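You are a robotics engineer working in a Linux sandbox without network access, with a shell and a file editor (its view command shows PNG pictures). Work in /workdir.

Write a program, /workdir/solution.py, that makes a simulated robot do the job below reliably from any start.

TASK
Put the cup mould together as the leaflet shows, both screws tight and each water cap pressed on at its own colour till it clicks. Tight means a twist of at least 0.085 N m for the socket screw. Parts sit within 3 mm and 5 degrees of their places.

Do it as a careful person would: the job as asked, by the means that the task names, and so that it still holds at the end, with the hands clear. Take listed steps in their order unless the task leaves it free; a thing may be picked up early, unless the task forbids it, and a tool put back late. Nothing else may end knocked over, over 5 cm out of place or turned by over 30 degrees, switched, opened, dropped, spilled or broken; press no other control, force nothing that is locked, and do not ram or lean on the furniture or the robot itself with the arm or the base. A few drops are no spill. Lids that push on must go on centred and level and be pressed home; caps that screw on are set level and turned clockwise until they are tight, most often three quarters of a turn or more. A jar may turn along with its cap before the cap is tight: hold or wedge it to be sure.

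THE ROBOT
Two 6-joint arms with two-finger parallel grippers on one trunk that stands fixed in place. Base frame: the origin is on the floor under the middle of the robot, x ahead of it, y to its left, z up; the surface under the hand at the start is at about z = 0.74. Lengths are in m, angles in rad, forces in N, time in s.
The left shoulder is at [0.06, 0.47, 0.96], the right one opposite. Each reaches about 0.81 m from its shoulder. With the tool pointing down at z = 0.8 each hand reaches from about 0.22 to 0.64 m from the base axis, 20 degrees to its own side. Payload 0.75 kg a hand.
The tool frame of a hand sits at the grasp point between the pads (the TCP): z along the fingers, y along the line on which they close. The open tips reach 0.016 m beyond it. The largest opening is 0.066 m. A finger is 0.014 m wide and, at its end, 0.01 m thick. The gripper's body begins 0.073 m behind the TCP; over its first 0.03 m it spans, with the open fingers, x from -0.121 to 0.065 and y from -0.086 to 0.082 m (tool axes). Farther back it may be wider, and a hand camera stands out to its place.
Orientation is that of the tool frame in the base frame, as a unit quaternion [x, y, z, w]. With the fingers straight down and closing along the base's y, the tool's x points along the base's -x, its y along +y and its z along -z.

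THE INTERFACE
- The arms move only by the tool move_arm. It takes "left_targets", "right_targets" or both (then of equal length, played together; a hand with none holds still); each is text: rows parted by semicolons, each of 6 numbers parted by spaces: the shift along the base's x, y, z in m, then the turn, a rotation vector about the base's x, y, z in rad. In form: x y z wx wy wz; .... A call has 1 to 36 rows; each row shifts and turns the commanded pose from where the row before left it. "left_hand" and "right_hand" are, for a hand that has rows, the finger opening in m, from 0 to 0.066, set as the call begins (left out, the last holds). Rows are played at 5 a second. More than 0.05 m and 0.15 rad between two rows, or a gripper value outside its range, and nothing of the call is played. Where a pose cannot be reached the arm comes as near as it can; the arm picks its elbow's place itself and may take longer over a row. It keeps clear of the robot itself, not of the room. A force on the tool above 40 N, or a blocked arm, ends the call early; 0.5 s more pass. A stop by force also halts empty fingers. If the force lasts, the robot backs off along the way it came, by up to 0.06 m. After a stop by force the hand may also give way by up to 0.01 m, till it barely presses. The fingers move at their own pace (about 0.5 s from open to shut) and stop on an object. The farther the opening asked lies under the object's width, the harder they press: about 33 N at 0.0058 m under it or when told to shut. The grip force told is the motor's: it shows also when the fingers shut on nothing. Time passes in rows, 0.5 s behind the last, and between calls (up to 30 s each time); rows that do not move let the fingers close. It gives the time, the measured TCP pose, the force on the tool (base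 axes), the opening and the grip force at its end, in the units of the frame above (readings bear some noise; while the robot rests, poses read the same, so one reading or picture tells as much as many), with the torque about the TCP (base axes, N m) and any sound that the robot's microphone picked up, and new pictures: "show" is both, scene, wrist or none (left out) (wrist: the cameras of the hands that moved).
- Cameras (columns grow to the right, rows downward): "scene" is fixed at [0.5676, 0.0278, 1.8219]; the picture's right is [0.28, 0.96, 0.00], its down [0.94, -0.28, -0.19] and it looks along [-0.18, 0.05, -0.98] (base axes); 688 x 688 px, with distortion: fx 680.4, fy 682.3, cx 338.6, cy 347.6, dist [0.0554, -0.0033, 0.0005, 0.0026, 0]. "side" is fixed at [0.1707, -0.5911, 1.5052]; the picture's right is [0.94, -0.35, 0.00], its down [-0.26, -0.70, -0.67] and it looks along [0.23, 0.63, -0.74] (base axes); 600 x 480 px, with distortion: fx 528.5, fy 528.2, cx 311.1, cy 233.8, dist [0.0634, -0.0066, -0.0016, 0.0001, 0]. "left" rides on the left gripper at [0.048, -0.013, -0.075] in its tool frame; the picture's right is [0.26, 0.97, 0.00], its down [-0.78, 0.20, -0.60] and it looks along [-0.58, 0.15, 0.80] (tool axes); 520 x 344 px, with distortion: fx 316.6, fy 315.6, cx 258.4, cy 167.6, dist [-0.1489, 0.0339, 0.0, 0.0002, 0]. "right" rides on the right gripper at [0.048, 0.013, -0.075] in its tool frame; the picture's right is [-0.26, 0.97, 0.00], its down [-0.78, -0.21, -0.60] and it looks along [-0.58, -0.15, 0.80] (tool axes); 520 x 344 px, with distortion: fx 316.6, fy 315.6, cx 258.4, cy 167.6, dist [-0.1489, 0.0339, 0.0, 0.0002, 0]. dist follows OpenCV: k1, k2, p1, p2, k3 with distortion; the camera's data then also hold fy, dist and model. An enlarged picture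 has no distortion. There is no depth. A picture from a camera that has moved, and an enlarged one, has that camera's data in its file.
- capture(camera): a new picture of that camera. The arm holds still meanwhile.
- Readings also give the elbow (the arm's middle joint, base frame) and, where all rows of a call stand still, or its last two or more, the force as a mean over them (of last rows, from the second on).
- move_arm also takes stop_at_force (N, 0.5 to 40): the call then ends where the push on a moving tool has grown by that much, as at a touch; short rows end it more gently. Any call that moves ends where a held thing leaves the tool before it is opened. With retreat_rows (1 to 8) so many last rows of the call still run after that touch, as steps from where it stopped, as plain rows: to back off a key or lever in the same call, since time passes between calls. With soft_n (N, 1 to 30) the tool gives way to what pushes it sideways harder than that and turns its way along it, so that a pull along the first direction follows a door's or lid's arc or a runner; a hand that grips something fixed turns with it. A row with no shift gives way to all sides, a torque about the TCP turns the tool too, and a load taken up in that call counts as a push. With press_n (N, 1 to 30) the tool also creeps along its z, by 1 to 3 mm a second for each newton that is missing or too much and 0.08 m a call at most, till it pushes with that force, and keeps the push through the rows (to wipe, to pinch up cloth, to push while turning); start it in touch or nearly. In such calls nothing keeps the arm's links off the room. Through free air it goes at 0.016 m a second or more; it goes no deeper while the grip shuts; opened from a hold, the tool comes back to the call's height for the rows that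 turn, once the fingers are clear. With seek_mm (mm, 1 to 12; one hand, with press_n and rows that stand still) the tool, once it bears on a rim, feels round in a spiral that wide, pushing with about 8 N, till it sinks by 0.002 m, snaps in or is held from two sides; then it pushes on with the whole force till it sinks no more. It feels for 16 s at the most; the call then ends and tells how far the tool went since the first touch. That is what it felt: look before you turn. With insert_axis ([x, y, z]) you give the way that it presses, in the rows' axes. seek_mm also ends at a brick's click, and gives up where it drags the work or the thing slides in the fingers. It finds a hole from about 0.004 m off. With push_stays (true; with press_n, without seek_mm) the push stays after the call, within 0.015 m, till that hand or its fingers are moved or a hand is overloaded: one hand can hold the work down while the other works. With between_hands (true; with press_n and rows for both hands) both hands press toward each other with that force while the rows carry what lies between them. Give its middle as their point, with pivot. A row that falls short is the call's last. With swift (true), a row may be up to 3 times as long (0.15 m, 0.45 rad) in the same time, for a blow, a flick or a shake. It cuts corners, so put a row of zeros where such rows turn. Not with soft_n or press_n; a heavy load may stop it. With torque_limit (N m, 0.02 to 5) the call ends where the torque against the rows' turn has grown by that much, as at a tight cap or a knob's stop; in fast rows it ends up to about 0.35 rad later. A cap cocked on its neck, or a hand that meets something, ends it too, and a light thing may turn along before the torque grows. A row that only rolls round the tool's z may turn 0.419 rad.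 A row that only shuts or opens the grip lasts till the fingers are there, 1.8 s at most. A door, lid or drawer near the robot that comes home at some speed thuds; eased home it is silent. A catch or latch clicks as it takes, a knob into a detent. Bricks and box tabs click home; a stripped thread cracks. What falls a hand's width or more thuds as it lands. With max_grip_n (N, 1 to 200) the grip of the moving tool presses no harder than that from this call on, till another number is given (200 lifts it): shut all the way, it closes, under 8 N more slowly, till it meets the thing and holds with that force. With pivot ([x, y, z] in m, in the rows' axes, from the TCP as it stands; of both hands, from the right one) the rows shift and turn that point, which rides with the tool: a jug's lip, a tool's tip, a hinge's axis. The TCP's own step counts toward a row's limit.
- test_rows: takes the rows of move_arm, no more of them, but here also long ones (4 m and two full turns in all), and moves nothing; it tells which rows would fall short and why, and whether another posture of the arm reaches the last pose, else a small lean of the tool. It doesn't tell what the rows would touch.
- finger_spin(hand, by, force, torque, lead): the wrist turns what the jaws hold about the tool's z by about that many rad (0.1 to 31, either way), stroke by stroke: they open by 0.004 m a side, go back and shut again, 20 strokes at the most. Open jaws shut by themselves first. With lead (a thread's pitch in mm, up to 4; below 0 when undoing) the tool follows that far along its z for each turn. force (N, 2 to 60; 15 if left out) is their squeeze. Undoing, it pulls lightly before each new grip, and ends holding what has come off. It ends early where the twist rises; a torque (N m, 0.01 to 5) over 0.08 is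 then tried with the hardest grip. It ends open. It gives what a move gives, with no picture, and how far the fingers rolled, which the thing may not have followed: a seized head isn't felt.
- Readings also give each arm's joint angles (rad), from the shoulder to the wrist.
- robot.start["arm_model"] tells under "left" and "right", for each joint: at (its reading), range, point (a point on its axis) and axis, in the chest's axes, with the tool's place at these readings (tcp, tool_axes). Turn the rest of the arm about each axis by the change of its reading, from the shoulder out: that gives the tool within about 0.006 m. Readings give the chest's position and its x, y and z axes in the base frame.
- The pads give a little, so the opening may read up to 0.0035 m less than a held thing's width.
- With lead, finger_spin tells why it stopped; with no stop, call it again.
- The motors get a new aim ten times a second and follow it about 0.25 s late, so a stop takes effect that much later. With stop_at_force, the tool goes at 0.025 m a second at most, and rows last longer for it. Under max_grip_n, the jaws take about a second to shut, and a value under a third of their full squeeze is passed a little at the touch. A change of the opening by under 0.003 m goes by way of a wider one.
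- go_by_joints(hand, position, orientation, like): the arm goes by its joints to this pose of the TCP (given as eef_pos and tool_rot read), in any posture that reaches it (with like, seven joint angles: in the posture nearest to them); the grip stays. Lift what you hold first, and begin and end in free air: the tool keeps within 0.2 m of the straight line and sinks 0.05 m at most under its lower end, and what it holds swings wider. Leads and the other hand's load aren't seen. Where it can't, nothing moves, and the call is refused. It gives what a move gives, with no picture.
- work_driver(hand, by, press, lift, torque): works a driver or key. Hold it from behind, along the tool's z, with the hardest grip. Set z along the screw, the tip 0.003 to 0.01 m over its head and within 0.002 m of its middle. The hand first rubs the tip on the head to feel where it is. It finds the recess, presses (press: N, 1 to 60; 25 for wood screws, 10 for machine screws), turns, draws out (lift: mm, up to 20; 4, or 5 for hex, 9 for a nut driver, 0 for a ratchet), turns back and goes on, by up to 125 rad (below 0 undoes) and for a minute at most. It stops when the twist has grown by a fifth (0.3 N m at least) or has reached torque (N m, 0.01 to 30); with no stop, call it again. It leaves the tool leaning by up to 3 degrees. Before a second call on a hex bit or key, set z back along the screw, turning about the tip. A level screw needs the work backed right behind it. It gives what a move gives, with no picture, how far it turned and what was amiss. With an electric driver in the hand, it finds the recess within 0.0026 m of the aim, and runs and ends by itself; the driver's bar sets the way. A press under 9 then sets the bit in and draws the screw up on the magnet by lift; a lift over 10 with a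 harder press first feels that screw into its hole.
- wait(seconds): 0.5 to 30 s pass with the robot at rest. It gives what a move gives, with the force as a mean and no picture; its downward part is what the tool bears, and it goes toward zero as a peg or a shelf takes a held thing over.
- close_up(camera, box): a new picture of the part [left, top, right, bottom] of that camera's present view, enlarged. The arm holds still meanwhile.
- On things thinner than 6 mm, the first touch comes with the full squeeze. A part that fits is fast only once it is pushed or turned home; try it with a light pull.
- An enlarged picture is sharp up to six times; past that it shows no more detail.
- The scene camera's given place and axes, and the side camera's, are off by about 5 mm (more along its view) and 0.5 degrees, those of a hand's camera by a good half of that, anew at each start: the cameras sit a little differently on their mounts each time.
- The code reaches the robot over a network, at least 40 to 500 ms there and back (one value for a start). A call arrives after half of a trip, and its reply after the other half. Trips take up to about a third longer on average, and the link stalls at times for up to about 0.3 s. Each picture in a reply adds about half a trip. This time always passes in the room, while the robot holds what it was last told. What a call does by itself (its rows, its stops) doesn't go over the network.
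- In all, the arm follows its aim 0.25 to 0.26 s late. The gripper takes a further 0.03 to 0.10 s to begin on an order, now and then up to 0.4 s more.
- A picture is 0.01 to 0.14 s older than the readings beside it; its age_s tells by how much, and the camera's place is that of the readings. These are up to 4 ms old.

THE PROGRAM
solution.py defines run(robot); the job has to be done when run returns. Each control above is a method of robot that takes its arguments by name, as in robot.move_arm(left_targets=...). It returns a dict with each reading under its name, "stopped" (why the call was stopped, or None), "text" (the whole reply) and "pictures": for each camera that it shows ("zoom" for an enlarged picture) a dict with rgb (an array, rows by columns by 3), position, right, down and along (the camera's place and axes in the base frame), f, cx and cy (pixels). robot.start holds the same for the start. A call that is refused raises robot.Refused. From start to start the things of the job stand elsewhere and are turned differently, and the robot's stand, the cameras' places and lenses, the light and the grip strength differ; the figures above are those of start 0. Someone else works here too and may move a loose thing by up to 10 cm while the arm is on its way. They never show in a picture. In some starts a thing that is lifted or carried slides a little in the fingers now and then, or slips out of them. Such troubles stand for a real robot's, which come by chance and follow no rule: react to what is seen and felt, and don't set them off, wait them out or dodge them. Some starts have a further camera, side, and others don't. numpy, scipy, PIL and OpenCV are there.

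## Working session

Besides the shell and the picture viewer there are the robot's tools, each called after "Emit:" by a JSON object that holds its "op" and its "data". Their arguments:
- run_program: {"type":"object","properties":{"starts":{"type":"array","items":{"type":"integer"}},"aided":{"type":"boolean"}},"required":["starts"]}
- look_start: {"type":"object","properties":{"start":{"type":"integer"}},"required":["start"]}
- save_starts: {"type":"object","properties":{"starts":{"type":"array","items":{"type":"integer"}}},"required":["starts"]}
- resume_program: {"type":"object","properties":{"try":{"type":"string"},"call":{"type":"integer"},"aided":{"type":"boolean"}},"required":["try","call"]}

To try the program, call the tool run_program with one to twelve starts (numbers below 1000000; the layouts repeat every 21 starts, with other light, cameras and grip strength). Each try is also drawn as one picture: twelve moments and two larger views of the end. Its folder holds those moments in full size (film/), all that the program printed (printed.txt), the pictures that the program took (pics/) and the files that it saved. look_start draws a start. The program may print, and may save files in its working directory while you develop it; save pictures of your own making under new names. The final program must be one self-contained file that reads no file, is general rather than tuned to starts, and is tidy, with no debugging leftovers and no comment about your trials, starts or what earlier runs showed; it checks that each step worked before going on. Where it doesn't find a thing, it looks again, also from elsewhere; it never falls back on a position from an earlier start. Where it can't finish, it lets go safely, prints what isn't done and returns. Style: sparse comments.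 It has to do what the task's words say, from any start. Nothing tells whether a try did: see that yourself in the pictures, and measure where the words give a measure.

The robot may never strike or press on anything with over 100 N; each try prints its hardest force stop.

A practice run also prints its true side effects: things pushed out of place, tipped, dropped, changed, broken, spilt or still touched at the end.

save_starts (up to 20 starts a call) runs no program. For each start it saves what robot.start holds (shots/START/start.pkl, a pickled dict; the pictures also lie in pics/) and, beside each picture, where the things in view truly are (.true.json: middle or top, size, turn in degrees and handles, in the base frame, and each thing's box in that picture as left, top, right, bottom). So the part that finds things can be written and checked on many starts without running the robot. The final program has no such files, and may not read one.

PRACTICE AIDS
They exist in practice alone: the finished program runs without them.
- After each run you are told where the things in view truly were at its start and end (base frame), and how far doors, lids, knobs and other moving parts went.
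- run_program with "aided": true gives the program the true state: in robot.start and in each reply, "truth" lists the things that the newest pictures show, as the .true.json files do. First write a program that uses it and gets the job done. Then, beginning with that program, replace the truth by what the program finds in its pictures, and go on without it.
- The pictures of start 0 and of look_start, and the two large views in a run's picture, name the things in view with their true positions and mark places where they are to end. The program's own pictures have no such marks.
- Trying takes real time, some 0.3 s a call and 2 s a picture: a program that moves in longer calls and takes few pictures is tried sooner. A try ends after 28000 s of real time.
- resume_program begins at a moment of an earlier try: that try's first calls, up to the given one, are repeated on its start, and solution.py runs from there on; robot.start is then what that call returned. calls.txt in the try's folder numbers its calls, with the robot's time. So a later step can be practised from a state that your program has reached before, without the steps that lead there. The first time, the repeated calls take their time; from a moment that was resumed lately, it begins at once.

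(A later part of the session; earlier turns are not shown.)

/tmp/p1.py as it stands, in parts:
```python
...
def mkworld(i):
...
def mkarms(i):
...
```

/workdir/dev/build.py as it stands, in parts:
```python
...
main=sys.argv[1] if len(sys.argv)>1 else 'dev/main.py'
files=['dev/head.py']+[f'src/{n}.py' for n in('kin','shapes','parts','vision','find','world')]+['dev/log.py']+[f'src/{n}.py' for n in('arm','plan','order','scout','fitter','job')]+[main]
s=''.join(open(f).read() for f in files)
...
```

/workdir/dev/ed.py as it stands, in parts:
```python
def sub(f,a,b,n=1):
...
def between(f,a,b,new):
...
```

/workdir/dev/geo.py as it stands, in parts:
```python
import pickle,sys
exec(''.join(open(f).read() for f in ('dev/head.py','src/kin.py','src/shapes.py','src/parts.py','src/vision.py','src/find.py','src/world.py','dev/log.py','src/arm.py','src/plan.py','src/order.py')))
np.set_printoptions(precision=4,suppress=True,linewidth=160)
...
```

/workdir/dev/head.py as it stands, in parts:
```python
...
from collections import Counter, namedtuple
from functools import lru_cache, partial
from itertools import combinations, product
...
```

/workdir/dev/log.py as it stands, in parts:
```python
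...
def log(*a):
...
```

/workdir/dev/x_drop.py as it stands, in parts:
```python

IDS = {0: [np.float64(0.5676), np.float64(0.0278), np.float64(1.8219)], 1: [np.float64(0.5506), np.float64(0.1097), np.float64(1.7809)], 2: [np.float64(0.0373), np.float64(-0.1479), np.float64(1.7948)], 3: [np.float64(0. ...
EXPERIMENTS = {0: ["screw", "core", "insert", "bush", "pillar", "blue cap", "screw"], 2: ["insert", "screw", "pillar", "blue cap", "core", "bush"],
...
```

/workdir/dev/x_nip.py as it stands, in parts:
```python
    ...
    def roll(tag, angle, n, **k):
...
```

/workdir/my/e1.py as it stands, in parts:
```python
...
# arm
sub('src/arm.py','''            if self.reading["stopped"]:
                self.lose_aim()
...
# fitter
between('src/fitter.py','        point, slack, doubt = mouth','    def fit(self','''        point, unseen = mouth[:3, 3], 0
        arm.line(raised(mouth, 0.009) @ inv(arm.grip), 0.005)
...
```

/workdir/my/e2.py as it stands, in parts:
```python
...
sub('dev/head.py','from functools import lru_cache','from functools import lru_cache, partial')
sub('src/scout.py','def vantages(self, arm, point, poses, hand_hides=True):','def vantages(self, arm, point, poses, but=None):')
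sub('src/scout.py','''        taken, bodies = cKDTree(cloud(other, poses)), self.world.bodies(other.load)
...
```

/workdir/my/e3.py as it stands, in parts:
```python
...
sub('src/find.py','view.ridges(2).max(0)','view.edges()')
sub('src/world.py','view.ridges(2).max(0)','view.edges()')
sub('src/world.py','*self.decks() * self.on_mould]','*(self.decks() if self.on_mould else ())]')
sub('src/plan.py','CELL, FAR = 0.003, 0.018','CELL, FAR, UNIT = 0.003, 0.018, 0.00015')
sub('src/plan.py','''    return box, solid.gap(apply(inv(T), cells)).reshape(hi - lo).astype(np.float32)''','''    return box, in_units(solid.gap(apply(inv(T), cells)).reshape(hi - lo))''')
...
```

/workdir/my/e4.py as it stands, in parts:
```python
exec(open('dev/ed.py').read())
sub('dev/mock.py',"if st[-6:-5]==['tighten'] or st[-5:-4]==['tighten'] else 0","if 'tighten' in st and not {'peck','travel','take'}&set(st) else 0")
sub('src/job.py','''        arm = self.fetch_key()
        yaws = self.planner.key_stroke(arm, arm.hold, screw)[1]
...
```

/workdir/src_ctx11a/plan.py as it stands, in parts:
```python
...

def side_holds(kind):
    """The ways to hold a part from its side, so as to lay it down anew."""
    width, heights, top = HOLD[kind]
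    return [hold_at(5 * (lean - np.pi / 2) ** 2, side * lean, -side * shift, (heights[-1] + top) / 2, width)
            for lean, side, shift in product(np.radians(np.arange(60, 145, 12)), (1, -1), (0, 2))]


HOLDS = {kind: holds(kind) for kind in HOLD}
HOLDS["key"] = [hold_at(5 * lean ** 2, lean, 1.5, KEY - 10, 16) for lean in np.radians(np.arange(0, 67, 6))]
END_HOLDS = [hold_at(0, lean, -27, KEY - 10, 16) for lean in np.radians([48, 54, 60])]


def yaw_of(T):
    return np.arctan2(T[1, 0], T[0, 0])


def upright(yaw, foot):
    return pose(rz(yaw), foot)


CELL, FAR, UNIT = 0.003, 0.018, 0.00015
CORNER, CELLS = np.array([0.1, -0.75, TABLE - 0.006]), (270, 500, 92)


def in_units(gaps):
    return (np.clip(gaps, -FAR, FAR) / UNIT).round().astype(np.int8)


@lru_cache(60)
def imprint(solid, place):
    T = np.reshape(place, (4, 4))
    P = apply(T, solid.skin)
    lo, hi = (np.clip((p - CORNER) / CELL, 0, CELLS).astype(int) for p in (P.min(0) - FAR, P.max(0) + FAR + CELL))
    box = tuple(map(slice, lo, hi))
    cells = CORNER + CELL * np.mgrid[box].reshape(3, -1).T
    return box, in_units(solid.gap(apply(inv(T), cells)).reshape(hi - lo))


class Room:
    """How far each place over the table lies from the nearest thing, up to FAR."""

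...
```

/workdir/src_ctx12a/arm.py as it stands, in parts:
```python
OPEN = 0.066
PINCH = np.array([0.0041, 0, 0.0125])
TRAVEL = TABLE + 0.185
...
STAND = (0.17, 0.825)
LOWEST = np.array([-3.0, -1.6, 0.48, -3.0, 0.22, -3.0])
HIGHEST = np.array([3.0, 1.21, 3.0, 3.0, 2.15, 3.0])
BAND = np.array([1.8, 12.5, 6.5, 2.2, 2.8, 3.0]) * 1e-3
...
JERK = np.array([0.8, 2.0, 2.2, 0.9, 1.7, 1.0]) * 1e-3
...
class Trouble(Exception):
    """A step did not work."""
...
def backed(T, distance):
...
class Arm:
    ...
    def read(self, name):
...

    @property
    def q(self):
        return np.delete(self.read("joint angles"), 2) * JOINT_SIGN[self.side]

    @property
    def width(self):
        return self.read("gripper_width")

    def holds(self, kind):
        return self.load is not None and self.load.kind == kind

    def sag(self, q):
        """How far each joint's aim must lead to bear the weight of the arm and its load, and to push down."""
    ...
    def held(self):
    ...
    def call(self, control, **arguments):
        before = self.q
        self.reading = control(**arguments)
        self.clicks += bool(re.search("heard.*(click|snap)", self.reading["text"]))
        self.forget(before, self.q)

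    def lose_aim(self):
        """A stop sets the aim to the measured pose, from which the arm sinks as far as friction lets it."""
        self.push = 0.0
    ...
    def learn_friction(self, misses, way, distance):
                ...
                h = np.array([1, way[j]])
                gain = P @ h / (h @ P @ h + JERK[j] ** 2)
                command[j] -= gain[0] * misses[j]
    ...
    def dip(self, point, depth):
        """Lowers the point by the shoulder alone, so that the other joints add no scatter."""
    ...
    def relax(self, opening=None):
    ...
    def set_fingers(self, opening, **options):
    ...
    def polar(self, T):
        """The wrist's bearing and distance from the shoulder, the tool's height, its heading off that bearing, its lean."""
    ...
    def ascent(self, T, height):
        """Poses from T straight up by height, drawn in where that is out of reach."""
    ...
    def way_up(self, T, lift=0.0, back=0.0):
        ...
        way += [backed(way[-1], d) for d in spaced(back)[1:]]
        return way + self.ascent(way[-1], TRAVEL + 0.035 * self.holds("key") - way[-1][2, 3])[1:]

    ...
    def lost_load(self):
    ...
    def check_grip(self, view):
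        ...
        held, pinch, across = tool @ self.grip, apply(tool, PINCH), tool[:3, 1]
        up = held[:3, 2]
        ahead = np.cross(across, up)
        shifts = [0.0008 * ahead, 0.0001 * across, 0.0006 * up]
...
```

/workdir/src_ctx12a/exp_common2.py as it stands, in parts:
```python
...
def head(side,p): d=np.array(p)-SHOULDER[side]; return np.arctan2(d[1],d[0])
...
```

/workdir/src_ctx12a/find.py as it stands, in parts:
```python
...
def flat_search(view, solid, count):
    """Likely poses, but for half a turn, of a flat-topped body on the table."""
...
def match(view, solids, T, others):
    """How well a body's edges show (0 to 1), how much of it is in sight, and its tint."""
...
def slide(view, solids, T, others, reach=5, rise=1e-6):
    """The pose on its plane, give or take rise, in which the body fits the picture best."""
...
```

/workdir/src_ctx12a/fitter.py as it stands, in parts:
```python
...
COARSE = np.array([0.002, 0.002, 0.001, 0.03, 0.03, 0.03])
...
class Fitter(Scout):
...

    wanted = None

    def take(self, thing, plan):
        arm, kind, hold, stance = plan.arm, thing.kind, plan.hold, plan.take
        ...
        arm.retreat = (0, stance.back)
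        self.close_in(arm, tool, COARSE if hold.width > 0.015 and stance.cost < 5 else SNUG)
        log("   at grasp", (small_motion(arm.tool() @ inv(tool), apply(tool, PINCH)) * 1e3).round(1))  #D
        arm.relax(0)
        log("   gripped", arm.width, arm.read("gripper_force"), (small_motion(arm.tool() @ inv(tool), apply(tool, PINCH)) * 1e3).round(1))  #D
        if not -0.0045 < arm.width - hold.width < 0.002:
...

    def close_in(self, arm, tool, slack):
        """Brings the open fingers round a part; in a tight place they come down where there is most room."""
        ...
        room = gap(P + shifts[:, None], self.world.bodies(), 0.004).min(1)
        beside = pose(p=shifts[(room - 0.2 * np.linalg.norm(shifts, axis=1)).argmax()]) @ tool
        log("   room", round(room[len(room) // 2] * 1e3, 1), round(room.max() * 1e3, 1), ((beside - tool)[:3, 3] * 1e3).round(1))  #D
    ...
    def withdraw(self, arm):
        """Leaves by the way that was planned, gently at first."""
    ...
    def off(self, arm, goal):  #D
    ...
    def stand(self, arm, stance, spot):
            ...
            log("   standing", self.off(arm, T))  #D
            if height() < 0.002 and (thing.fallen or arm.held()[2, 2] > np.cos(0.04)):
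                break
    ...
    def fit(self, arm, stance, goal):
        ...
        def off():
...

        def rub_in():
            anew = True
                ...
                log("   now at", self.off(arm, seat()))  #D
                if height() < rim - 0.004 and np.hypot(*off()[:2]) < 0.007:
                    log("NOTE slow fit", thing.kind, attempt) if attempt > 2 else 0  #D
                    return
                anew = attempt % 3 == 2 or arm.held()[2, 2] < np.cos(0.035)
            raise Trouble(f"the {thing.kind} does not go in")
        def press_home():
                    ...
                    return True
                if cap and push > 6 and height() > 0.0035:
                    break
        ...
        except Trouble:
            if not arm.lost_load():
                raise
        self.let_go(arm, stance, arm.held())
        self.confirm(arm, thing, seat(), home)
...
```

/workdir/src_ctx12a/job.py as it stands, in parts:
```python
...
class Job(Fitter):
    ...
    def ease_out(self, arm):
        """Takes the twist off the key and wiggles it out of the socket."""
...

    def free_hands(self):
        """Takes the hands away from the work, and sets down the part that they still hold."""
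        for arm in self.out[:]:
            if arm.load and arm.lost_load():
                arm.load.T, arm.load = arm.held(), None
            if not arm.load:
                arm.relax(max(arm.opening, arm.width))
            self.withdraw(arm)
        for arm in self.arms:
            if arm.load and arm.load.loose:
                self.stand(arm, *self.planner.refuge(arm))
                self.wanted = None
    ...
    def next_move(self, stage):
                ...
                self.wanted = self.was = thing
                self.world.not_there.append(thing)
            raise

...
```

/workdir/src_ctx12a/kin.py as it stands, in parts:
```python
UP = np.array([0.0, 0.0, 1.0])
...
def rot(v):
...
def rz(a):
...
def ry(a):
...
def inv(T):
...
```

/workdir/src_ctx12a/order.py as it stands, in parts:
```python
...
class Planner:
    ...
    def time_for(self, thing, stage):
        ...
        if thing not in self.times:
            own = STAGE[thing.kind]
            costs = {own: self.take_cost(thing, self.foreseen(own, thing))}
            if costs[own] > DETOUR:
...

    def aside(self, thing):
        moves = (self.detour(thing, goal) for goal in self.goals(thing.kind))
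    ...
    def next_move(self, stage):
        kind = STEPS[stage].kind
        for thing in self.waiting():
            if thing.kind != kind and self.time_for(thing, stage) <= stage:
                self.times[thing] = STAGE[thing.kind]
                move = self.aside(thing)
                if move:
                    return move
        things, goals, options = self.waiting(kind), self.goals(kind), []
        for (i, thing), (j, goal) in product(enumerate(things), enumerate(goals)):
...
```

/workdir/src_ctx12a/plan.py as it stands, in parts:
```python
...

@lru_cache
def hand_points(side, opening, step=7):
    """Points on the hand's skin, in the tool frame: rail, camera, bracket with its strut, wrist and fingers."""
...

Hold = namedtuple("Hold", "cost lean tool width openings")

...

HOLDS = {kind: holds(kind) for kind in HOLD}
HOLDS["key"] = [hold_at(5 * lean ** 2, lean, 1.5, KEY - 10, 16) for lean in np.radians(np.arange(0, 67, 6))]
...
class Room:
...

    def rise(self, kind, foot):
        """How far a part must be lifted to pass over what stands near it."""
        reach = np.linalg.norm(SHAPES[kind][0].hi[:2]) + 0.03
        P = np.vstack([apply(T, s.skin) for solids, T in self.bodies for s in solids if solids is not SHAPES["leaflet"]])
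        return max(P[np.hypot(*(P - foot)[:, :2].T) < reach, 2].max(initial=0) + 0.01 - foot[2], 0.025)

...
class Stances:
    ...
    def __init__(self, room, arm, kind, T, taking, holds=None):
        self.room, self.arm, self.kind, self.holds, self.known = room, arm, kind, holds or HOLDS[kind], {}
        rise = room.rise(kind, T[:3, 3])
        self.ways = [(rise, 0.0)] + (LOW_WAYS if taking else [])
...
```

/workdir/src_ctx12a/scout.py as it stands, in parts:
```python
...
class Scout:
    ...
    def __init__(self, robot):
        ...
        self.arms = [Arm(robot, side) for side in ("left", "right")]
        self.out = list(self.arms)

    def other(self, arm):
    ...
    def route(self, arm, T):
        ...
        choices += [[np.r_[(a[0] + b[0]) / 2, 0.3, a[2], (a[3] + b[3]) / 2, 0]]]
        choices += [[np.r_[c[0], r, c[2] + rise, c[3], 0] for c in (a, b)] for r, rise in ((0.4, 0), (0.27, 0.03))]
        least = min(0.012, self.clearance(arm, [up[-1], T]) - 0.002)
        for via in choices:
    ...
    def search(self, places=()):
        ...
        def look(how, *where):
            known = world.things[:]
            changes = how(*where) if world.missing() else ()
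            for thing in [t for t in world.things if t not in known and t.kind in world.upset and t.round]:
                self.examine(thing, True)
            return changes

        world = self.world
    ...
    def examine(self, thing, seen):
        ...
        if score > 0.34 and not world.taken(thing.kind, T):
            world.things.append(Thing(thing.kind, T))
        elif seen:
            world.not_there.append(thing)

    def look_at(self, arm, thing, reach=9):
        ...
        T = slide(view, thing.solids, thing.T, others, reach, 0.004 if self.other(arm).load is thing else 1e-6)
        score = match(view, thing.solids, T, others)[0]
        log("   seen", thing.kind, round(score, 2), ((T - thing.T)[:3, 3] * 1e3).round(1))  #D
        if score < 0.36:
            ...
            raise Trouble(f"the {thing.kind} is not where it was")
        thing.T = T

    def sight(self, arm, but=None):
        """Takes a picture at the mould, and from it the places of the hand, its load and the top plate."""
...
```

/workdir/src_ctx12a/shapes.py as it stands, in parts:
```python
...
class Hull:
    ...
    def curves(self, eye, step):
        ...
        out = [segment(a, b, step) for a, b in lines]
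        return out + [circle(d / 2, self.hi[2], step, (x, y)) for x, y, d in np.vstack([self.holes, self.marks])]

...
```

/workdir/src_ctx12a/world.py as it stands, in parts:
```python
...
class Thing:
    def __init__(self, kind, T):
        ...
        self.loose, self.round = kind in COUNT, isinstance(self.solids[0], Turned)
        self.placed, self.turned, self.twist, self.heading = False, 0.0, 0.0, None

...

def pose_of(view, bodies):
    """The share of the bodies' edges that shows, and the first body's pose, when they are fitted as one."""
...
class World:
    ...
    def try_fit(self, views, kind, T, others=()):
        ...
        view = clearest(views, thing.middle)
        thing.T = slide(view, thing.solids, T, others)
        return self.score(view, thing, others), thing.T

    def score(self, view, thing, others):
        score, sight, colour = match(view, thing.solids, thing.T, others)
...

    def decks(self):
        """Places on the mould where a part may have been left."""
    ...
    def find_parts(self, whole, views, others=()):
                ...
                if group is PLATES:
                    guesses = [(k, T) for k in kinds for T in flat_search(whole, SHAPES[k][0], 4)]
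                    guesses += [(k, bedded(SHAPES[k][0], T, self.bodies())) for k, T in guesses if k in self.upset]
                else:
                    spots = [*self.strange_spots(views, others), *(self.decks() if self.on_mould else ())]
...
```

```bash
cd /workdir; cat > dev/e13.py <<'EOF'
exec(open('dev/ed.py').read())
sub('dev/log.py','> 5400','> 4200')
# ---- arm
f='src/arm.py'
sub(f,'LOWEST = np.array([-3.0,','LOWEST = np.array([-1.75,')
sub(f,'HIGHEST = np.array([3.0,','HIGHEST = np.array([1.75,')
sub(f,'(h @ P @ h + JERK[j] ** 2)','(h @ P @ h + (2 * JERK[j]) ** 2)')
sub(f,'''    def holds(self, kind):
        return self.load is not None and self.load.kind == kind

''','')
sub(f,'''        return way + self.ascent(way[-1], TRAVEL + 0.035 * self.holds("key") - way[-1][2, 3])[1:]''',
'''        long = self.load is not None and (self.load.kind == "key" or self.load.overturned)
        return way + self.ascent(way[-1], TRAVEL + 0.035 * long - way[-1][2, 3])[1:]''')
sub(f,'''        up = held[:3, 2]
''','''        up = held[:3, 2] if abs(held[:3, 2] @ across) < 0.9 else tool[:3, 2]
        up = -up if up @ tool[:3, 2] > 0 else up
''')
sub(f,'''        self.reading = control(**arguments)
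''','''        try:
            self.reading = control(**arguments)
        except self.robot.Refused as refusal:
            self.lose_aim()
            raise Trouble(f"the {self.side} arm refused: {refusal}") from None
''')
# ---- shapes
f='src/shapes.py'
sub(f,'''        return out + [circle(d / 2, self.hi[2], step, (x, y)) for x, y, d in np.vstack([self.holes, self.marks])]''',
'''        face = self.lo[2] if eye[2] < self.lo[2] else self.hi[2]
        return out + [circle(d / 2, face, step, (x, y)) for x, y, d in np.vstack([self.holes, self.marks])]''')
# ---- world
f='src/world.py'
sub(f,'''    @property
    def level(self):''','''    @property
    def overturned(self):
        return self.kind in PLATES and self.fallen

    @property
    def level(self):''')
sub(f,'''def pose_of(view, bodies):''','''def rolled(kind, quarters):
    """How a plate rests on the plane z = 0 after so many quarter turns about its length."""
    _, y, z = SHAPES[kind][0].hi
    R = rot((quarters * np.pi / 2, 0, 0))
    return pose(R, (y if quarters % 2 else z / 2) * UP - z / 2 * R[:, 2])


def on_end(kind, sign):
    x, _, z = SHAPES[kind][0].hi
    return pose(ry(sign * np.pi / 2), (-sign * z / 2, 0, x))


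def true_face(view, kind, T, others):
    """The plate's pose T or, if its screw holes show mirrored, the pose in which it is turned over."""
    scores = []
    for U in (T, T @ rolled(kind, 2)):
        E = outline(view, SHAPES[kind], U, others, 1.5)
        E = E[np.hypot(*(np.abs(E[:, :2]) - np.multiply(SCREW_HOLE, MM)).T) < 0.004]
        scores.append(shift_scores(view, E, U, grid((U[:3, 0], 0.0011, 0.0005), (U[:3, 1], 0.0011, 0.0005)), 2).max() if len(E) > 8 else np.nan)
    log("   faces", kind, np.round(scores, 2))  #D
    return T @ rolled(kind, 2) if scores[1] > scores[0] + 0.15 else T


def pose_of(view, bodies):''')
sub(f,'''        thing.T = slide(view, thing.solids, T, others)
        return self.score''','''        thing.T = slide(view, thing.solids, T, others)
        if kind in PLATES and kind in self.upset:
            thing.T = true_face(view, kind, thing.T, others)
        return self.score''')
sub(f,'''                    guesses = [(k, T) for k in kinds for T in flat_search(whole, SHAPES[k][0], 4)]
                    guesses += [(k, bedded(SHAPES[k][0], T, self.bodies())) for k, T in guesses if k in self.upset]
''','''                    guesses = [(k, T) for k in kinds for T in self.plate_guesses(whole, k)]
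''')
sub(f,'''    def decks(self):''','''    def plate_guesses(self, view, kind):
        """A plate lies flat or, once it has been upset, on other things or on its side."""
        plate = SHAPES[kind][0]
        flat, (x, y, z) = flat_search(view, plate, 4), plate.hi / MM
        if kind not in self.upset:
            return flat
        on_side = [T @ rolled(kind, 1) for T in flat_search(view, slab(2 * x, z, 0, 2 * y), 3)]
        return flat + [bedded(plate, T, self.bodies()) for T in flat] + on_side

    def decks(self):''')
# ---- plan
f='src/plan.py'
sub(f,'''Hold = namedtuple("Hold", "cost lean tool width openings")''','''# With `sink`, the fingers are lowered that much farther, onto whatever lies under them, before they shut.
Hold = namedtuple("Hold", "cost lean tool width openings sink", defaults=[0.0])''')
between(f,'@lru_cache\ndef loose_holds','HOLDS = {kind','''def side_holds(kind):
    """The ways to hold a plate from any of its four long sides."""
    plate, out = SHAPES[kind][0], []
    for quarters, lean in product(range(4), np.radians(np.arange(-45, 64, 9))):
        width, height = np.roll((2 * plate.hi[1], plate.hi[2]), quarters)
        R = tool_rot(0, lean)
        for depth in {min(height - 0.003, d) for d in (0.011, 0.018)}:
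            tool = inv(rolled(kind, quarters)) @ pose(R, [-R[0] @ PINCH, 0, height - depth - (PAD @ R[2]).min()])
            if plate.gap(apply(tool, hand_points("left", width + 0.004))).min() > 0.0015:
                out.append(Hold(2 * lean ** 2 + 0.02 / depth, lean, tool, width, [width + m * MM for m in (14, 9, 6)]))
    return out


def nips():
    """Close behind a wall, the very corners of the pads can still nip a screw's head."""
    for lean, edge in product(np.radians(np.arange(12, 55, 6)), (0.0085, 0.0105, 0.0125, 0.0145)):
        R = tool_rot(0, lean)
        yield Hold(5000 * edge - 32, lean, pose(R, 0.0215 * UP - R @ (edge, 0, 0.011)), 0.0105, [0.019, 0.016], 0.004)


@lru_cache
def loose_holds(kind):
    """All manner of ways to hold a part, across it or from end to end, so as to lay it down anew."""
    if kind in PLATES:
        return side_holds(kind)
    profile, out = SHAPES[kind][0].profile / MM, list(nips()) if kind == "screw" else []
    radii, heights = profile[:profile[:, 1].argmax() + 1].T
    radius = partial(np.interp, xp=heights + 1e-6 * np.arange(len(heights)), fp=radii, left=0, right=0)
    for low, high, taper in zip(heights, heights[1:], np.abs(np.diff(radii))):
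        if high - low > 5 + 4 * taper:
            stations = np.linspace(low + 2.5, high - 2.5, min(int((high - low) / 8) + 1, 4)) if high - low > 8 else [(low + high) / 2]
            for z, lean, depth in product(stations, np.radians(np.arange(-180, 180, 12)), (1.5, -1, -3.5)[:2 + (kind == "screw")]):
                hold = hold_at(0.3 * (1.5 - depth) + 8 / radius(z) + taper, lean, depth * np.sin(lean), z, 2 * radius(z))
                P = apply(hold.tool, hand_points("left", hold.width + 0.0015, 3)) / MM
                if (np.hypot(*P[:, :2].T) > radius(P[:, 2])).all():
                    out.append(hold if depth > -2 else hold._replace(cost=hold.cost + 10, sink=0.003))
    if radii[0] == 0 and heights[-1] < 56:
        for side, depth in product((1, -1), (-1, 1.5)):
            hold = hold_at(6, 0, 0, -depth, heights[-1])
            out.append(hold._replace(tool=pose(rot((side * np.pi / 2, 0, 0)), heights[-1] / 2 * MM * UP) @ hold.tool,
                                     openings=[min(opening, OPEN) for opening in hold.openings]))
    return out


def set_downs(kind):
    """The postures in which a part may be set down, each with a cost."""
    if kind in PLATES:
        return [(0, np.eye(4)), *((20, on_end(kind, s)) for s in (1, -1)), *((40, rolled(kind, q)) for q in (1, 2, 3))]
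    rests = [] if kind in ("ring", "collar") else [T for T in SHAPES[kind][0].rests() if T[2, 2] > -0.3]
    return [(0, np.eye(4))] + [(20, pose(rz(yaw)) @ T) for T in rests for yaw in np.arange(6) * np.pi / 3]


''')
sub(f,'''    def rise(self, kind, foot):
        """How far a part must be lifted to pass over what stands near it."""
        reach = np.linalg.norm(SHAPES[kind][0].hi[:2]) + 0.03
        P = np.vstack([apply(T, s.skin) for solids, T in self.bodies for s in solids if solids is not SHAPES["leaflet"]])
        return max(P[np.hypot(*(P - foot)[:, :2].T) < reach, 2].max(initial=0) + 0.01 - foot[2], 0.025)''',
'''    def rise(self, kind, place):
        """How far a part must be lifted to pass over what stands near it."""
        reach, foot = np.linalg.norm(SHAPES[kind][0].hi[:2]) + 0.03, apply(place, SHAPES[kind][-1].skin)[:, 2].min()
        P = np.vstack([apply(T, s.skin) for solids, T in self.bodies for s in solids if solids is not SHAPES["leaflet"]])
        return max(P[np.hypot(*(P - place[:3, 3])[:, :2].T) < reach, 2].max(initial=0) + 0.01 - foot, 0.025)''')
sub(f,'room.rise(kind, T[:3, 3])','room.rise(kind, T)')
# ---- order
f='src/order.py'
sub(f,'''    def aside(self, thing):''','''    def turn_over(self, thing):
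        """A move that lays a plate the right way up or, failing that, leads there: it goes by way of standing on end."""
        kind, bodies = thing.kind, self.world.bodies(thing)
        room, holds, spots = Room(bodies), loose_holds(kind), {arm: self.spots(kind, bodies, [arm], 0.44) for arm in self.arms}

        def best_move(arm, T, extra, count):
            takes, best = Stances(room, arm, kind, T, True, holds), (np.inf, None)
            for goal in (spot @ posture for spot in spots[arm][:count] for cost, posture in set_downs(kind) if cost == extra):
                plan = carry(takes, Stances(room, arm, kind, goal, False, holds)) if takes.bounds.min() < np.inf else NO_PLAN
                if plan.cost + extra < best[0]:
                    then = best_move(arm, goal, extra - 20, 3)[0] if extra else 0
                    best = min(best, (plan.cost + then, Move(thing, plan, goal, False)), key=first)
            return best

        for extra in (0, 20, 40):
            move = min((best_move(arm, thing.T, extra, 12 - extra // 5) for arm in self.arms), key=first)[1]
            if move:
                return move

    def aside(self, thing):''')
sub(f,'''        for thing in self.waiting():
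            if thing.kind != kind and''','''        for thing in self.waiting():
            if thing.overturned and self.laid.count(thing) < 6:
                self.laid.append(thing)
                move = self.turn_over(thing)
                if move:
                    return move
            if thing.kind != kind and''')
# ---- scout
f='src/scout.py'
sub(f,'''for r, rise in ((0.4, 0), (0.27, 0.03))]
''','''for r, rise in ((0.4, 0), (0.27, 0.03), (0.4, 0.07))]
        choices += [[c + (0, 0, rise, 0, 0) for c in (a, b)] for rise in (0.05, 0.1)]
''')
sub(f,'''        self.out = list(self.arms)
''','''        self.out, self.wanted = list(self.arms), None
''')
sub(f,'''            known = world.things[:]
            changes = how(*where) if world.missing() else ()
            for thing in [t for t in world.things if t not in known and t.kind in world.upset and t.round]:
                self.examine(thing, True)
            return changes
''','''            known, changes = world.things[:], ()
            with suppress(Trouble):
                changes = how(*where) if world.missing() else ()
                for thing in [t for t in world.things if t not in known and t.kind in world.upset and t.round]:
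                    self.examine(thing, True)
            return changes
''')
sub(f,'''        score = match(view, thing.solids, T, others)[0]
''','''        shown = true_face(view, thing.kind, T, others) if thing.kind in PLATES and thing.kind in world.upset else T
        score = match(view, thing.solids, shown, others)[0]
''')
sub(f,'''        thing.T = T

''','''        thing.T = shown
        if shown is not T:
            self.wanted = None
            raise Trouble(f"the {thing.kind} lies the other way up")

''')
sub('dev/head.py','from functools','from contextlib import suppress\nfrom functools')
# ---- fitter
f='src/fitter.py'
sub(f,'''    wanted = None

''','')
sub(f,'''self.close_in(arm, tool, COARSE''','''self.close_in(arm, thing, tool, COARSE''')
sub(f,'''        arm.relax(0)
''','''        if hold.sink:
            arm.set_fingers(hold.width + 0.0035)
            arm.dip(apply(tool, PINCH), hold.sink + (arm.tool() - tool)[2, 3])
            log("   sunk", (small_motion(arm.tool() @ inv(tool), apply(tool, PINCH)) * 1e3).round(1), arm.read("contact_force"))  #D
        arm.set_fingers(0)
''')
between(f,'''    def close_in(''','''        beside =''','''    def close_in(self, arm, thing, tool, slack):
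        """Brings the open fingers round a part; in a tight place they come down where there is most room."""
        pinch, bodies = apply(tool, PINCH), self.world.bodies(None if thing.round else thing)
        P = apply_each(np.array([tool, backed(tool, 0.006)]), hand_points(arm.side, arm.opening, 4)).reshape(-1, 3)
        shifts = grid((tool[:3, 0], 0.0041, 0.001), (tool[:3, 1], 0.0021, 0.001))
        room = gap(P[gap(P, bodies, 0.01) < 0.009] + shifts[:, None], bodies, 0.004).min(1, initial=0.004)
''')
sub(f,'''            if height() < 0.002 and (thing.fallen or arm.held()[2, 2] > np.cos(0.04)):''',
'''            if height() < 0.002 and (thing.round and thing.fallen or arm.held()[2, :3] @ T[2, :3] > np.cos(0.04)):''')
sub(f,'''        def rub_in():''','''        def inside():
            return height() < rim - 0.004 and np.hypot(*off()[:2]) < 0.007

        def cocked():
            return arm.held()[2, 2] < np.cos(0.035)

        def rub_in():''')
sub(f,'if height() < rim - 0.004 and np.hypot(*off()[:2]) < 0.007:','if inside():')
sub(f,'anew = attempt % 3 == 2 or arm.held()[2, 2] < np.cos(0.035)','anew = attempt % 3 == 2 or cocked()')
sub(f,'if cap and push > 6 and height() > 0.0035:','if cap and push > 6 and height() > 0.0035 or plate and cocked():')
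sub(f,'''            if not arm.lost_load():
                raise
''','''            if not (arm.lost_load() or inside()):
                raise
''')
# ---- job
f='src/job.py'
sub(f,'''        for arm in self.out[:]:
            if arm.load and arm.lost_load():
                arm.load.T, arm.load = arm.held(), None
            if not arm.load:
                arm.relax(max(arm.opening, arm.width))
            self.withdraw(arm)
''','''        for arm in self.out[:]:
            if arm.load and not arm.lost_load():
                self.pull_free(arm)
            elif arm.load:
                arm.load.T, arm.load = arm.held(), None
            if not arm.load:
                arm.relax(max(arm.opening, arm.width))
            self.withdraw(arm)
''')
sub(f,'''    def free_hands(self):''','''    def pull_free(self, arm):
        """Lifts the load clear. A part that sticks in the mould or in the rack is left there."""
        try:
            self.withdraw(arm)
        except Trouble:
            thing = arm.load
            if thing.kind == "key":
                self.ease_out(arm)
            elif gap(apply(arm.held(), thing.solids[0].skin), self.world.bodies(thing)).min() < 0:
                thing.T, arm.load, arm.retreat = arm.held(), None, (0, LOOK_BACK)

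    def free_hands(self):''')
sub(f,'''                self.world.not_there.append(thing)
''','''                self.world.not_there += [thing] * (not thing.examined)
''')
sub('src/world.py','self.placed, self.turned, self.twist, self.heading = False, 0.0, 0.0, None','self.placed, self.examined, self.turned, self.twist, self.heading = False, False, 0.0, 0.0, None')
sub('src/scout.py','''            world.things.append(Thing(thing.kind, T))
''','''            world.things.append(Thing(thing.kind, T))
            world.things[-1].examined = True
''')
EOF
python3 dev/e13.py && python3 dev/build.py && grep -n "DETOUR" src/*.py | cut -c1-190; grep -n "holds(\"" src/*.py
```

```text
src/order.py:20:DETOUR = 30
src/order.py:59:            if costs[own] > DETOUR:
src/order.py:61:                    costs[k] = DETOUR + self.take_cost(thing, self.foreseen(k, thing))
src/order.py:72:        if plan.cost < DETOUR:
src/order.py:74:        return plan, min(plan.cost, DETOUR + min(s.least() for s in takes) + 1.5 * min(s.least() for s in puts))
src/order.py:178:            if move.thing.round and cost > (2 if move.thing.fallen else 4) * DETOUR and move.thing not in self.laid:
src/order.py:231:                    if hold.lean + end.lean > 1.75 and cost + fetch.cost + DETOUR < best[0]:
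src/order.py:232:                        best = (cost + fetch.cost + DETOUR, Plan(0, other, end, fetch, fetch), (arm, hold))
```

```bash
cd /workdir; export OMP_NUM_THREADS=1 OPENBLAS_NUM_THREADS=1; cat > dev/e14.py <<'EOF'
exec(open('dev/ed.py').read())
f='src/order.py'
sub(f,'''            own = STAGE[thing.kind]
''','''            own, extra = STAGE[thing.kind], DETOUR / 3 if thing.kind == "screw" else DETOUR
''')
sub(f,'if costs[own] > DETOUR:','if costs[own] > extra:')
sub(f,'costs[k] = DETOUR + self','costs[k] = extra + self')
EOF
python3 dev/e14.py; cat > dev/p10.py <<'EOF'
exec(open('dev/p1.py').read().split("if __name__")[0])
def log(*a): pass
for k in PLATES: print(k,len(loose_holds(k)),sorted({(int(round(h.width*1e3)),int(round(np.degrees(h.lean)))) for h in loose_holds(k)}))
rng=np.random.default_rng(1)
for i in map(int,sys.argv[1:]):
  for kind,q in (('cavity',2),('runner',1),('runner',2)):
    arms=mkarms(i); w=mkworld(i); w.red_side=1; P=Planner(w,arms); t0=time.time(); out=[]
    if not P.waiting(kind): continue
    for step in STEPS[:STAGE[kind]]:
        for t in P.waiting(step.kind): t.T=P.goals(step.kind)[0]; t.placed=True
    t=P.waiting(kind)[0]; a,b=t.T[:3,3],w.one('base').T[:3,3]
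    for n in range(200):
        p=a+(b-a)*rng.random()+np.r_[rng.normal(0,0.05,2),0]; T=upright(rng.random()*6.3,p)@rolled(kind,q)
        if gap(apply(T,t.solids[0].skin),w.bodies(t)).min()>0.002: break
    t.T=T
    for u in w.things: P.times[u]=99
    for n in range(5):
        try: m=P.next_move(STAGE[kind])
        except Trouble as e: out.append(str(e)); break
        pl=m.plan; l=lambda T,s:np.degrees(pl.arm.polar(T@s.turn@pl.hold.tool)[4])
        out.append(f'{pl.arm.side[0]} {l(t.T,pl.take):.0f}>{l(m.goal,pl.put):.0f} w{pl.hold.width*1e3:.0f} {pl.take.cost:.0f}/{pl.put.cost:.0f} ->{m.goal[:2,3].round(2)} up{m.goal[2,:3].round(0)}'); t.T=m.goal
        if m.final: break
    print(i,kind,q,p[:2].round(2),out,round(time.time()-t0),flush=True)
EOF
(timeout 500 python3 dev/p1.py 18 16 13 7 0 12 15 > my/p1.txt 2>&1 &) ; timeout 500 python3 dev/p10.py 0 3 5 8 15 18 2>&1 | cut -c1-330; grep -v "time for" my/p1.txt | cut -c1-400
```

```text
stripper 78 [(10, -45), (10, -36), (10, -27), (10, -18), (10, -9), (10, 0), (10, 9), (10, 18), (10, 27), (10, 36), (10, 45), (10, 54), (10, 63), (52, -45), (52, -36), (52, -27), (52, -18), (52, -9), (52, 0), (52, 9), (52, 18), (52, 27), (52, 36), (52, 45), (52, 54), (52, 63)]
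cavity 104 [(28, -45), (28, -36), (28, -27), (28, -18), (28, -9), (28, 0), (28, 9), (28, 18), (28, 27), (28, 36), (28, 45), (28, 54), (28, 63), (52, -45), (52, -36), (52, -27), (52, -18), (52, -9), (52, 0), (52, 9), (52, 18), (52, 27), (52, 36), (52, 45), (52, 54), (52, 63)]
runner 78 [(14, -45), (14, -36), (14, -27), (14, -18), (14, -9), (14, 0), (14, 9), (14, 18), (14, 27), (14, 36), (14, 45), (14, 54), (14, 63), (52, -45), (52, -36), (52, -27), (52, -18), (52, -9), (52, 0), (52, 9), (52, 18), (52, 27), (52, 36), (52, 45), (52, 54), (52, 63)]
0 cavity 2 [0.52 0.23] ['l 27>-63 w52 2/0 ->[0.45 0.41] up[-1.  0.  0.]', 'l 45>-45 w52 2/1 ->[0.4  0.32] up[0. 0. 1.]', 'l 15>15 w52 1/0 ->[0.46 0.03] up[0. 0. 1.]'] 4
0 runner 1 [0.6 0.2] ['l 27>-63 w14 0/0 ->[0.51 0.4 ] up[1. 0. 0.]', 'l -63>27 w52 0/3 ->[0.52 0.32] up[0. 0. 1.]', 'l 15>15 w52 1/1 ->[0.46 0.03] up[0. 0. 1.]'] 4
0 runner 2 [0.57 0.2 ] ['no way to reach the runner'] 3
3 cavity 2 [0.54 0.13] ['l 45>-45 w52 1/0 ->[0.37 0.27] up[-1.  0.  0.]', 'l -45>45 w52 0/2 ->[0.54 0.2 ] up[0. 0. 1.]', 'l 22>22 w52 0/1 ->[ 0.46 -0.02] up[0. 0. 1.]'] 4
3 runner 1 [0.46 0.14] ['l 27>-63 w14 0/0 ->[0.49 0.34] up[-1.  0.  0.]', 'l 63>-27 w52 3/1 ->[0.44 0.26] up[0. 0. 1.]', 'l 0>0 w52 1/1 ->[0.56 0.26] up[0. 0. 1.]', 'l 22>22 w52 1/1 ->[ 0.46 -0.02] up[0. 0. 1.]'] 6
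3 runner 2 [0.52 0.4 ] ['no way to reach the runner'] 2
5 cavity 2 [0.52 0.47] ['l 63>-27 w52 2/1 ->[0.51 0.52] up[1. 0. 0.]', 'l -63>27 w52 0/1 ->[0.5  0.56] up[0. 0. 1.]', 'l 0>0 w52 0/0 ->[0.51 0.18] up[0. 0. 1.]'] 4
5 runner 1 [0.63 0.43] ['l 36>-54 w14 1/0 ->[0.51 0.52] up[1. 0. 0.]', 'l -63>27 w52 0/2 ->[0.52 0.54] up[0. 0. 1.]', 'l 0>0 w52 1/1 ->[0.51 0.18] up[0. 0. 1.]'] 3
5 runner 2 [0.72 0.46] ['l 54>-36 w52 2/0 ->[0.47 0.56] up[1. 0. 0.]', 'l -54>36 w52 0/2 ->[0.52 0.54] up[0. 0. 1.]', 'l 0>0 w52 1/1 ->[0.51 0.18] up[0. 0. 1.]'] 3
8 cavity 2 [0.5  0.37] ['l 54>-36 w52 2/0 ->[0.47 0.29] up[-1.  0.  0.]', 'l -63>27 w52 0/1 ->[0.48 0.26] up[0. 0. 1.]', 'l 22>22 w52 1/1 ->[0.51 0.03] up[0. 0. 1.]'] 4
8 runner 1 [0.52 0.26] ['l 27>-63 w14 1/0 ->[0.51 0.32] up[-1.  0.  0.]', 'l -63>27 w52 0/1 ->[0.54 0.28] up[0. 0. 1.]', 'l 22>22 w52 1/1 ->[0.51 0.03] up[0. 0. 1.]'] 4
8 runner 2 [0.52 0.29] ['no way to reach the runner'] 3
15 cavity 2 [0.53 0.2 ] ['l 54>-36 w52 2/0 ->[0.43 0.3 ] up[1. 0. 0.]', 'l 54>-36 w52 2/0 ->[0.4  0.26] up[0. 0. 1.]', 'l 0>0 w52 0/0 ->[0.52 0.22] up[0. 0. 1.]', 'l 22>22 w52 0/1 ->[ 0.46 -0.02] up[0. 0. 1.]'] 6
15 runner 1 [0.65 0.32] ['l 27>-63 w14 1/0 ->[0.49 0.34] up[1. 0. 0.]', 'l 63>-27 w52 3/1 ->[0.44 0.26] up[0. 0. 1.]', 'l 0>0 w52 1/1 ->[0.6  0.36] up[0. 0. 1.]', 'l 22>22 w52 1/1 ->[ 0.46 -0.02] up[0. 0. 1.]'] 6
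15 runner 2 [0.62 0.34] ['no way to reach the runner'] 3
18 cavity 2 [0.44 0.43] ['l -36>54 w52 0/2 ->[0.45 0.47] up[1. 0. 0.]', 'l -36>54 w52 0/2 ->[0.52 0.42] up[0. 0. 1.]', 'l 0>0 w52 0/0 ->[0.51 0.13] up[0. 0. 1.]'] 3
18 runner 1 [0.63 0.38] ['l 27>-63 w14 1/0 ->[0.51 0.46] up[-1.  0.  0.]', 'l -63>27 w52 0/1 ->[0.58 0.44] up[0. 0. 1.]', 'l 8>8 w52 1/1 ->[0.51 0.13] up[0. 0. 1.]'] 4
18 runner 2 [0.59 0.4 ] ['no way to reach the runner'] 2
18 [0.51 0.13] screw:l29/2/0@0[ 38. 109.]->[-210.   90.] insert:r46/1/10 insert:l22/1/9 29
16 [0.46 0.03] insert:l8/0/9 insert:r15/1/9 screw:l42/16/2@7[  8. 158.]->[-430.   40.]WEB 31
```

```bash
cd /workdir; export OMP_NUM_THREADS=1 OPENBLAS_NUM_THREADS=1; python3 - <<'EOF'
exec(open('dev/ed.py').read())
sub('src/plan.py','Hold(2 * lean ** 2 + 0.02 / depth,','Hold(8 * (abs(lean) - 0.75) ** 2 + 0.02 / depth,')
EOF
cat > dev/t.py <<'EOF'
exec(open('dev/p1.py').read().split("if __name__")[0])
def log(*a): pass
i=8; kind='runner'; arms=mkarms(i); w=mkworld(i); w.red_side=1; P=Planner(w,arms)
for step in STEPS[:STAGE[kind]]:
    for t in P.waiting(step.kind): t.T=P.goals(step.kind)[0]; t.placed=True
t=P.waiting(kind)[0]; bodies=w.bodies(t); room=Room(bodies); H=loose_holds(kind)
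for spot in P.spots(kind,bodies,[arms[0]],0.44)[:2]:
    S=Stances(room,arms[0],kind,spot@rolled(kind,2),True,H)
    print(spot[:2,3],[(round(np.degrees(h.lean)),S.costs[k].min().round(1),S.bounds[k].min().round(1),round(S.best(k).cost,1)) for k,h in enumerate(H) if S.costs[k].min()<np.inf])
EOF
python3 dev/t.py | sed 's/np.float64//g';  grep -v "time for" my/p1.txt | cut -c1-400
```

```text
[0.5  0.32] [(-45, (0.6), (inf), inf), (-27, (0.8), (1.5), (1.5)), (-18, (0.0), (0.7), (0.7)), (-9, (0.0), (0.7), (0.7)), (0, (0.0), (0.7), (0.7)), (9, (0.0), (0.7), (0.7)), (18, (0.6), (1.3), (1.3)), (27, (3.3), (4.0), (4.0)), (45, (3.4), (4.1), (4.9))]
[0.48 0.34] [(-45, (0.2), (inf), inf), (-36, (1.5), (2.2), (3.0)), (-27, (0.0), (0.7), (0.7)), (-18, (0.0), (0.7), (0.7)), (-9, (0.0), (0.7), (0.7)), (0, (0.0), (0.7), (0.7)), (9, (0.1), (0.7), (0.7)), (18, (1.0), (1.7), (1.7)), (27, (2.9), (3.5), (3.5)), (36, (3.6), (4.3), (4.6)), (45, (2.8), (3.4), (3.4))]
18 [0.51 0.13] screw:l29/2/0@0[ 38. 109.]->[-210.   90.] insert:r46/1/10 insert:l22/1/9 29
16 [0.46 0.03] insert:l8/0/9 insert:r15/1/9 screw:l42/16/2@7[  8. 158.]->[-430.   40.]WEB 31
13 [0.51 0.13] insert:l8/0/9 insert:l22/0/9 23
```

```bash
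cd /workdir; export OMP_NUM_THREADS=1 OPENBLAS_NUM_THREADS=1; cat >> dev/t.py <<'EOF'
t.T=upright(1.0,(0.52,0.29,TABLE))@rolled(kind,2)
print(P.turn_over(t))
S=Stances(room,arms[0],kind,spot@rolled(kind,2),True,H)
for spot in P.spots(kind,bodies,[arms[0]],0.44)[:3]:
  for s in (1,-1):
    U=Stances(room,arms[0],kind,spot@on_end(kind,s),False,H)
    print(spot[:2,3],yaw_of(spot),s,carry(S,U).cost,[(round(np.degrees(h.lean)),U.costs[k].min().round(1),U.bounds[k].min().round(1),round(U.best(k).cost,1)) for k,h in enumerate(H) if U.costs[k].min()<np.inf and h.width>0.05])
EOF
python3 dev/t.py | sed 's/np.float64//g' | cut -c1-400
```

```text
[0.5  0.32] [(-45, (0.6), (inf), inf), (-27, (0.8), (1.5), (1.5)), (-18, (0.0), (0.7), (0.7)), (-9, (0.0), (0.7), (0.7)), (0, (0.0), (0.7), (0.7)), (9, (0.0), (0.7), (0.7)), (18, (0.6), (1.3), (1.3)), (27, (3.3), (4.0), (4.0)), (45, (3.4), (4.1), (4.9))]
[0.48 0.34] [(-45, (0.2), (inf), inf), (-36, (1.5), (2.2), (3.0)), (-27, (0.0), (0.7), (0.7)), (-18, (0.0), (0.7), (0.7)), (-9, (0.0), (0.7), (0.7)), (0, (0.0), (0.7), (0.7)), (9, (0.1), (0.7), (0.7)), (18, (1.0), (1.7), (1.7)), (27, (2.9), (3.5), (3.5)), (36, (3.6), (4.3), (4.6)), (45, (2.8), (3.4), (3.4))]
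None
[0.5  0.32] 2.6179938779914944 1 inf [(-36, (2.9), (2.9), (2.9)), (-27, (3.0), (3.0), (3.0)), (27, (0.0), (0.0), (0.0)), (36, (0.3), (0.3), (0.3)), (45, (2.8), (2.8), inf), (63, (3.3), (3.3), (3.3)), (63, (2.1), (2.1), (2.1))]
[0.5  0.32] 2.6179938779914944 -1 6.006027393356808 [(63, (2.1), (2.1), (2.1)), (-36, (2.9), (2.9), (2.9)), (-27, (3.0), (3.0), (3.0)), (27, (0.0), (0.0), (0.0)), (36, (0.3), (0.3), (0.3)), (45, (2.8), (2.8), inf), (63, (3.3), (3.3), (3.3))]
[0.48 0.34] 0.0 1 6.019017761430078 [(63, (0.1), (0.1), (0.1)), (-45, (2.9), (2.9), (2.9)), (-36, (2.6), (2.6), (2.6)), (-27, (2.9), (2.9), (2.9)), (27, (0.0), (0.0), (0.0)), (36, (0.1), (0.1), (0.1)), (45, (1.4), (1.4), (1.4)), (54, (3.0), (3.0), (3.0)), (63, (2.7), (2.7), (2.7))]
[0.48 0.34] 0.0 -1 inf [(-45, (2.9), (2.9), (2.9)), (-36, (2.6), (2.6), (2.6)), (-27, (2.9), (2.9), (2.9)), (27, (0.0), (0.0), (0.0)), (36, (0.1), (0.1), (0.1)), (45, (1.4), (1.4), (1.4)), (54, (3.0), (3.0), (3.0)), (63, (2.7), (2.7), (2.7)), (63, (0.1), (0.1), (0.1))]
[0.46 0.3 ] 2.6179938779914944 1 inf [(63, (4.4), (4.4), (4.4)), (63, (0.0), (0.0), (0.0))]
[0.46 0.3 ] 2.6179938779914944 -1 inf [(63, (0.0), (0.0), (0.0)), (63, (4.4), (4.4), (4.4))]
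```

```bash
cd /workdir; export OMP_NUM_THREADS=1 OPENBLAS_NUM_THREADS=1; sed -i '/^t.T=upright/,$d;/^for spot/,$d' dev/t.py; cat >> dev/t.py <<'EOF'
t.T=upright(1.0,(0.52,0.29,TABLE))@rolled(kind,2)
sp=P.spots(kind,bodies,[arms[0]],0.44)
def row(U): return [(k,round(np.degrees(h.lean)),round(U.best(k).cost,1)) for k,h in enumerate(H) if U.costs[k].min()<np.inf and h.width>0.05]
print(row(Stances(room,arms[0],kind,t.T,True,H)))
for spot,s in ((sp[0],-1),(sp[1],1)):
    print('take',row(Stances(room,arms[0],kind,spot@on_end(kind,s),True,H)))
for spot in sp[:3]: print('put',row(Stances(room,arms[0],kind,spot,False,H)))
EOF
python3 dev/t.py | sed 's/np.float64//g' | cut -c1-400
```

```text
[(39, -45, inf), (40, -36, (1.0)), (41, -27, (1.0)), (42, -18, (1.1)), (43, -9, (1.2)), (44, 0, (1.3)), (45, 9, (1.5)), (46, 18, (1.7)), (47, 27, (1.9)), (48, 36, (2.1)), (49, 45, (2.3)), (50, 54, (2.5)), (51, 63, inf)]
take [(12, 63, (2.1)), (40, -36, (2.9)), (41, -27, (3.0)), (47, 27, (0.0)), (48, 36, (0.3)), (49, 45, (4.3)), (51, 63, (3.3))]
take [(12, 63, (0.1)), (39, -45, (2.9)), (40, -36, (2.6)), (41, -27, (2.9)), (47, 27, (0.0)), (48, 36, (0.1)), (49, 45, (1.4)), (50, 54, (3.0)), (51, 63, (2.7))]
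put [(0, -45, inf), (2, -27, (1.5)), (3, -18, (0.7)), (4, -9, (0.7)), (5, 0, (0.7)), (6, 9, (0.7)), (7, 18, (1.3)), (8, 27, (4.0)), (10, 45, inf)]
put [(0, -45, inf), (1, -36, (3.0)), (2, -27, (0.7)), (3, -18, (0.7)), (4, -9, (0.7)), (5, 0, (0.7)), (6, 9, (0.7)), (7, 18, (1.7)), (8, 27, (3.5)), (9, 36, (4.6)), (10, 45, (3.4))]
put [(0, -45, inf), (1, -36, inf), (2, -27, (0.7)), (3, -18, (0.7)), (4, -9, (0.7)), (5, 0, (0.7)), (6, 9, (0.7)), (7, 18, (2.1))]
```

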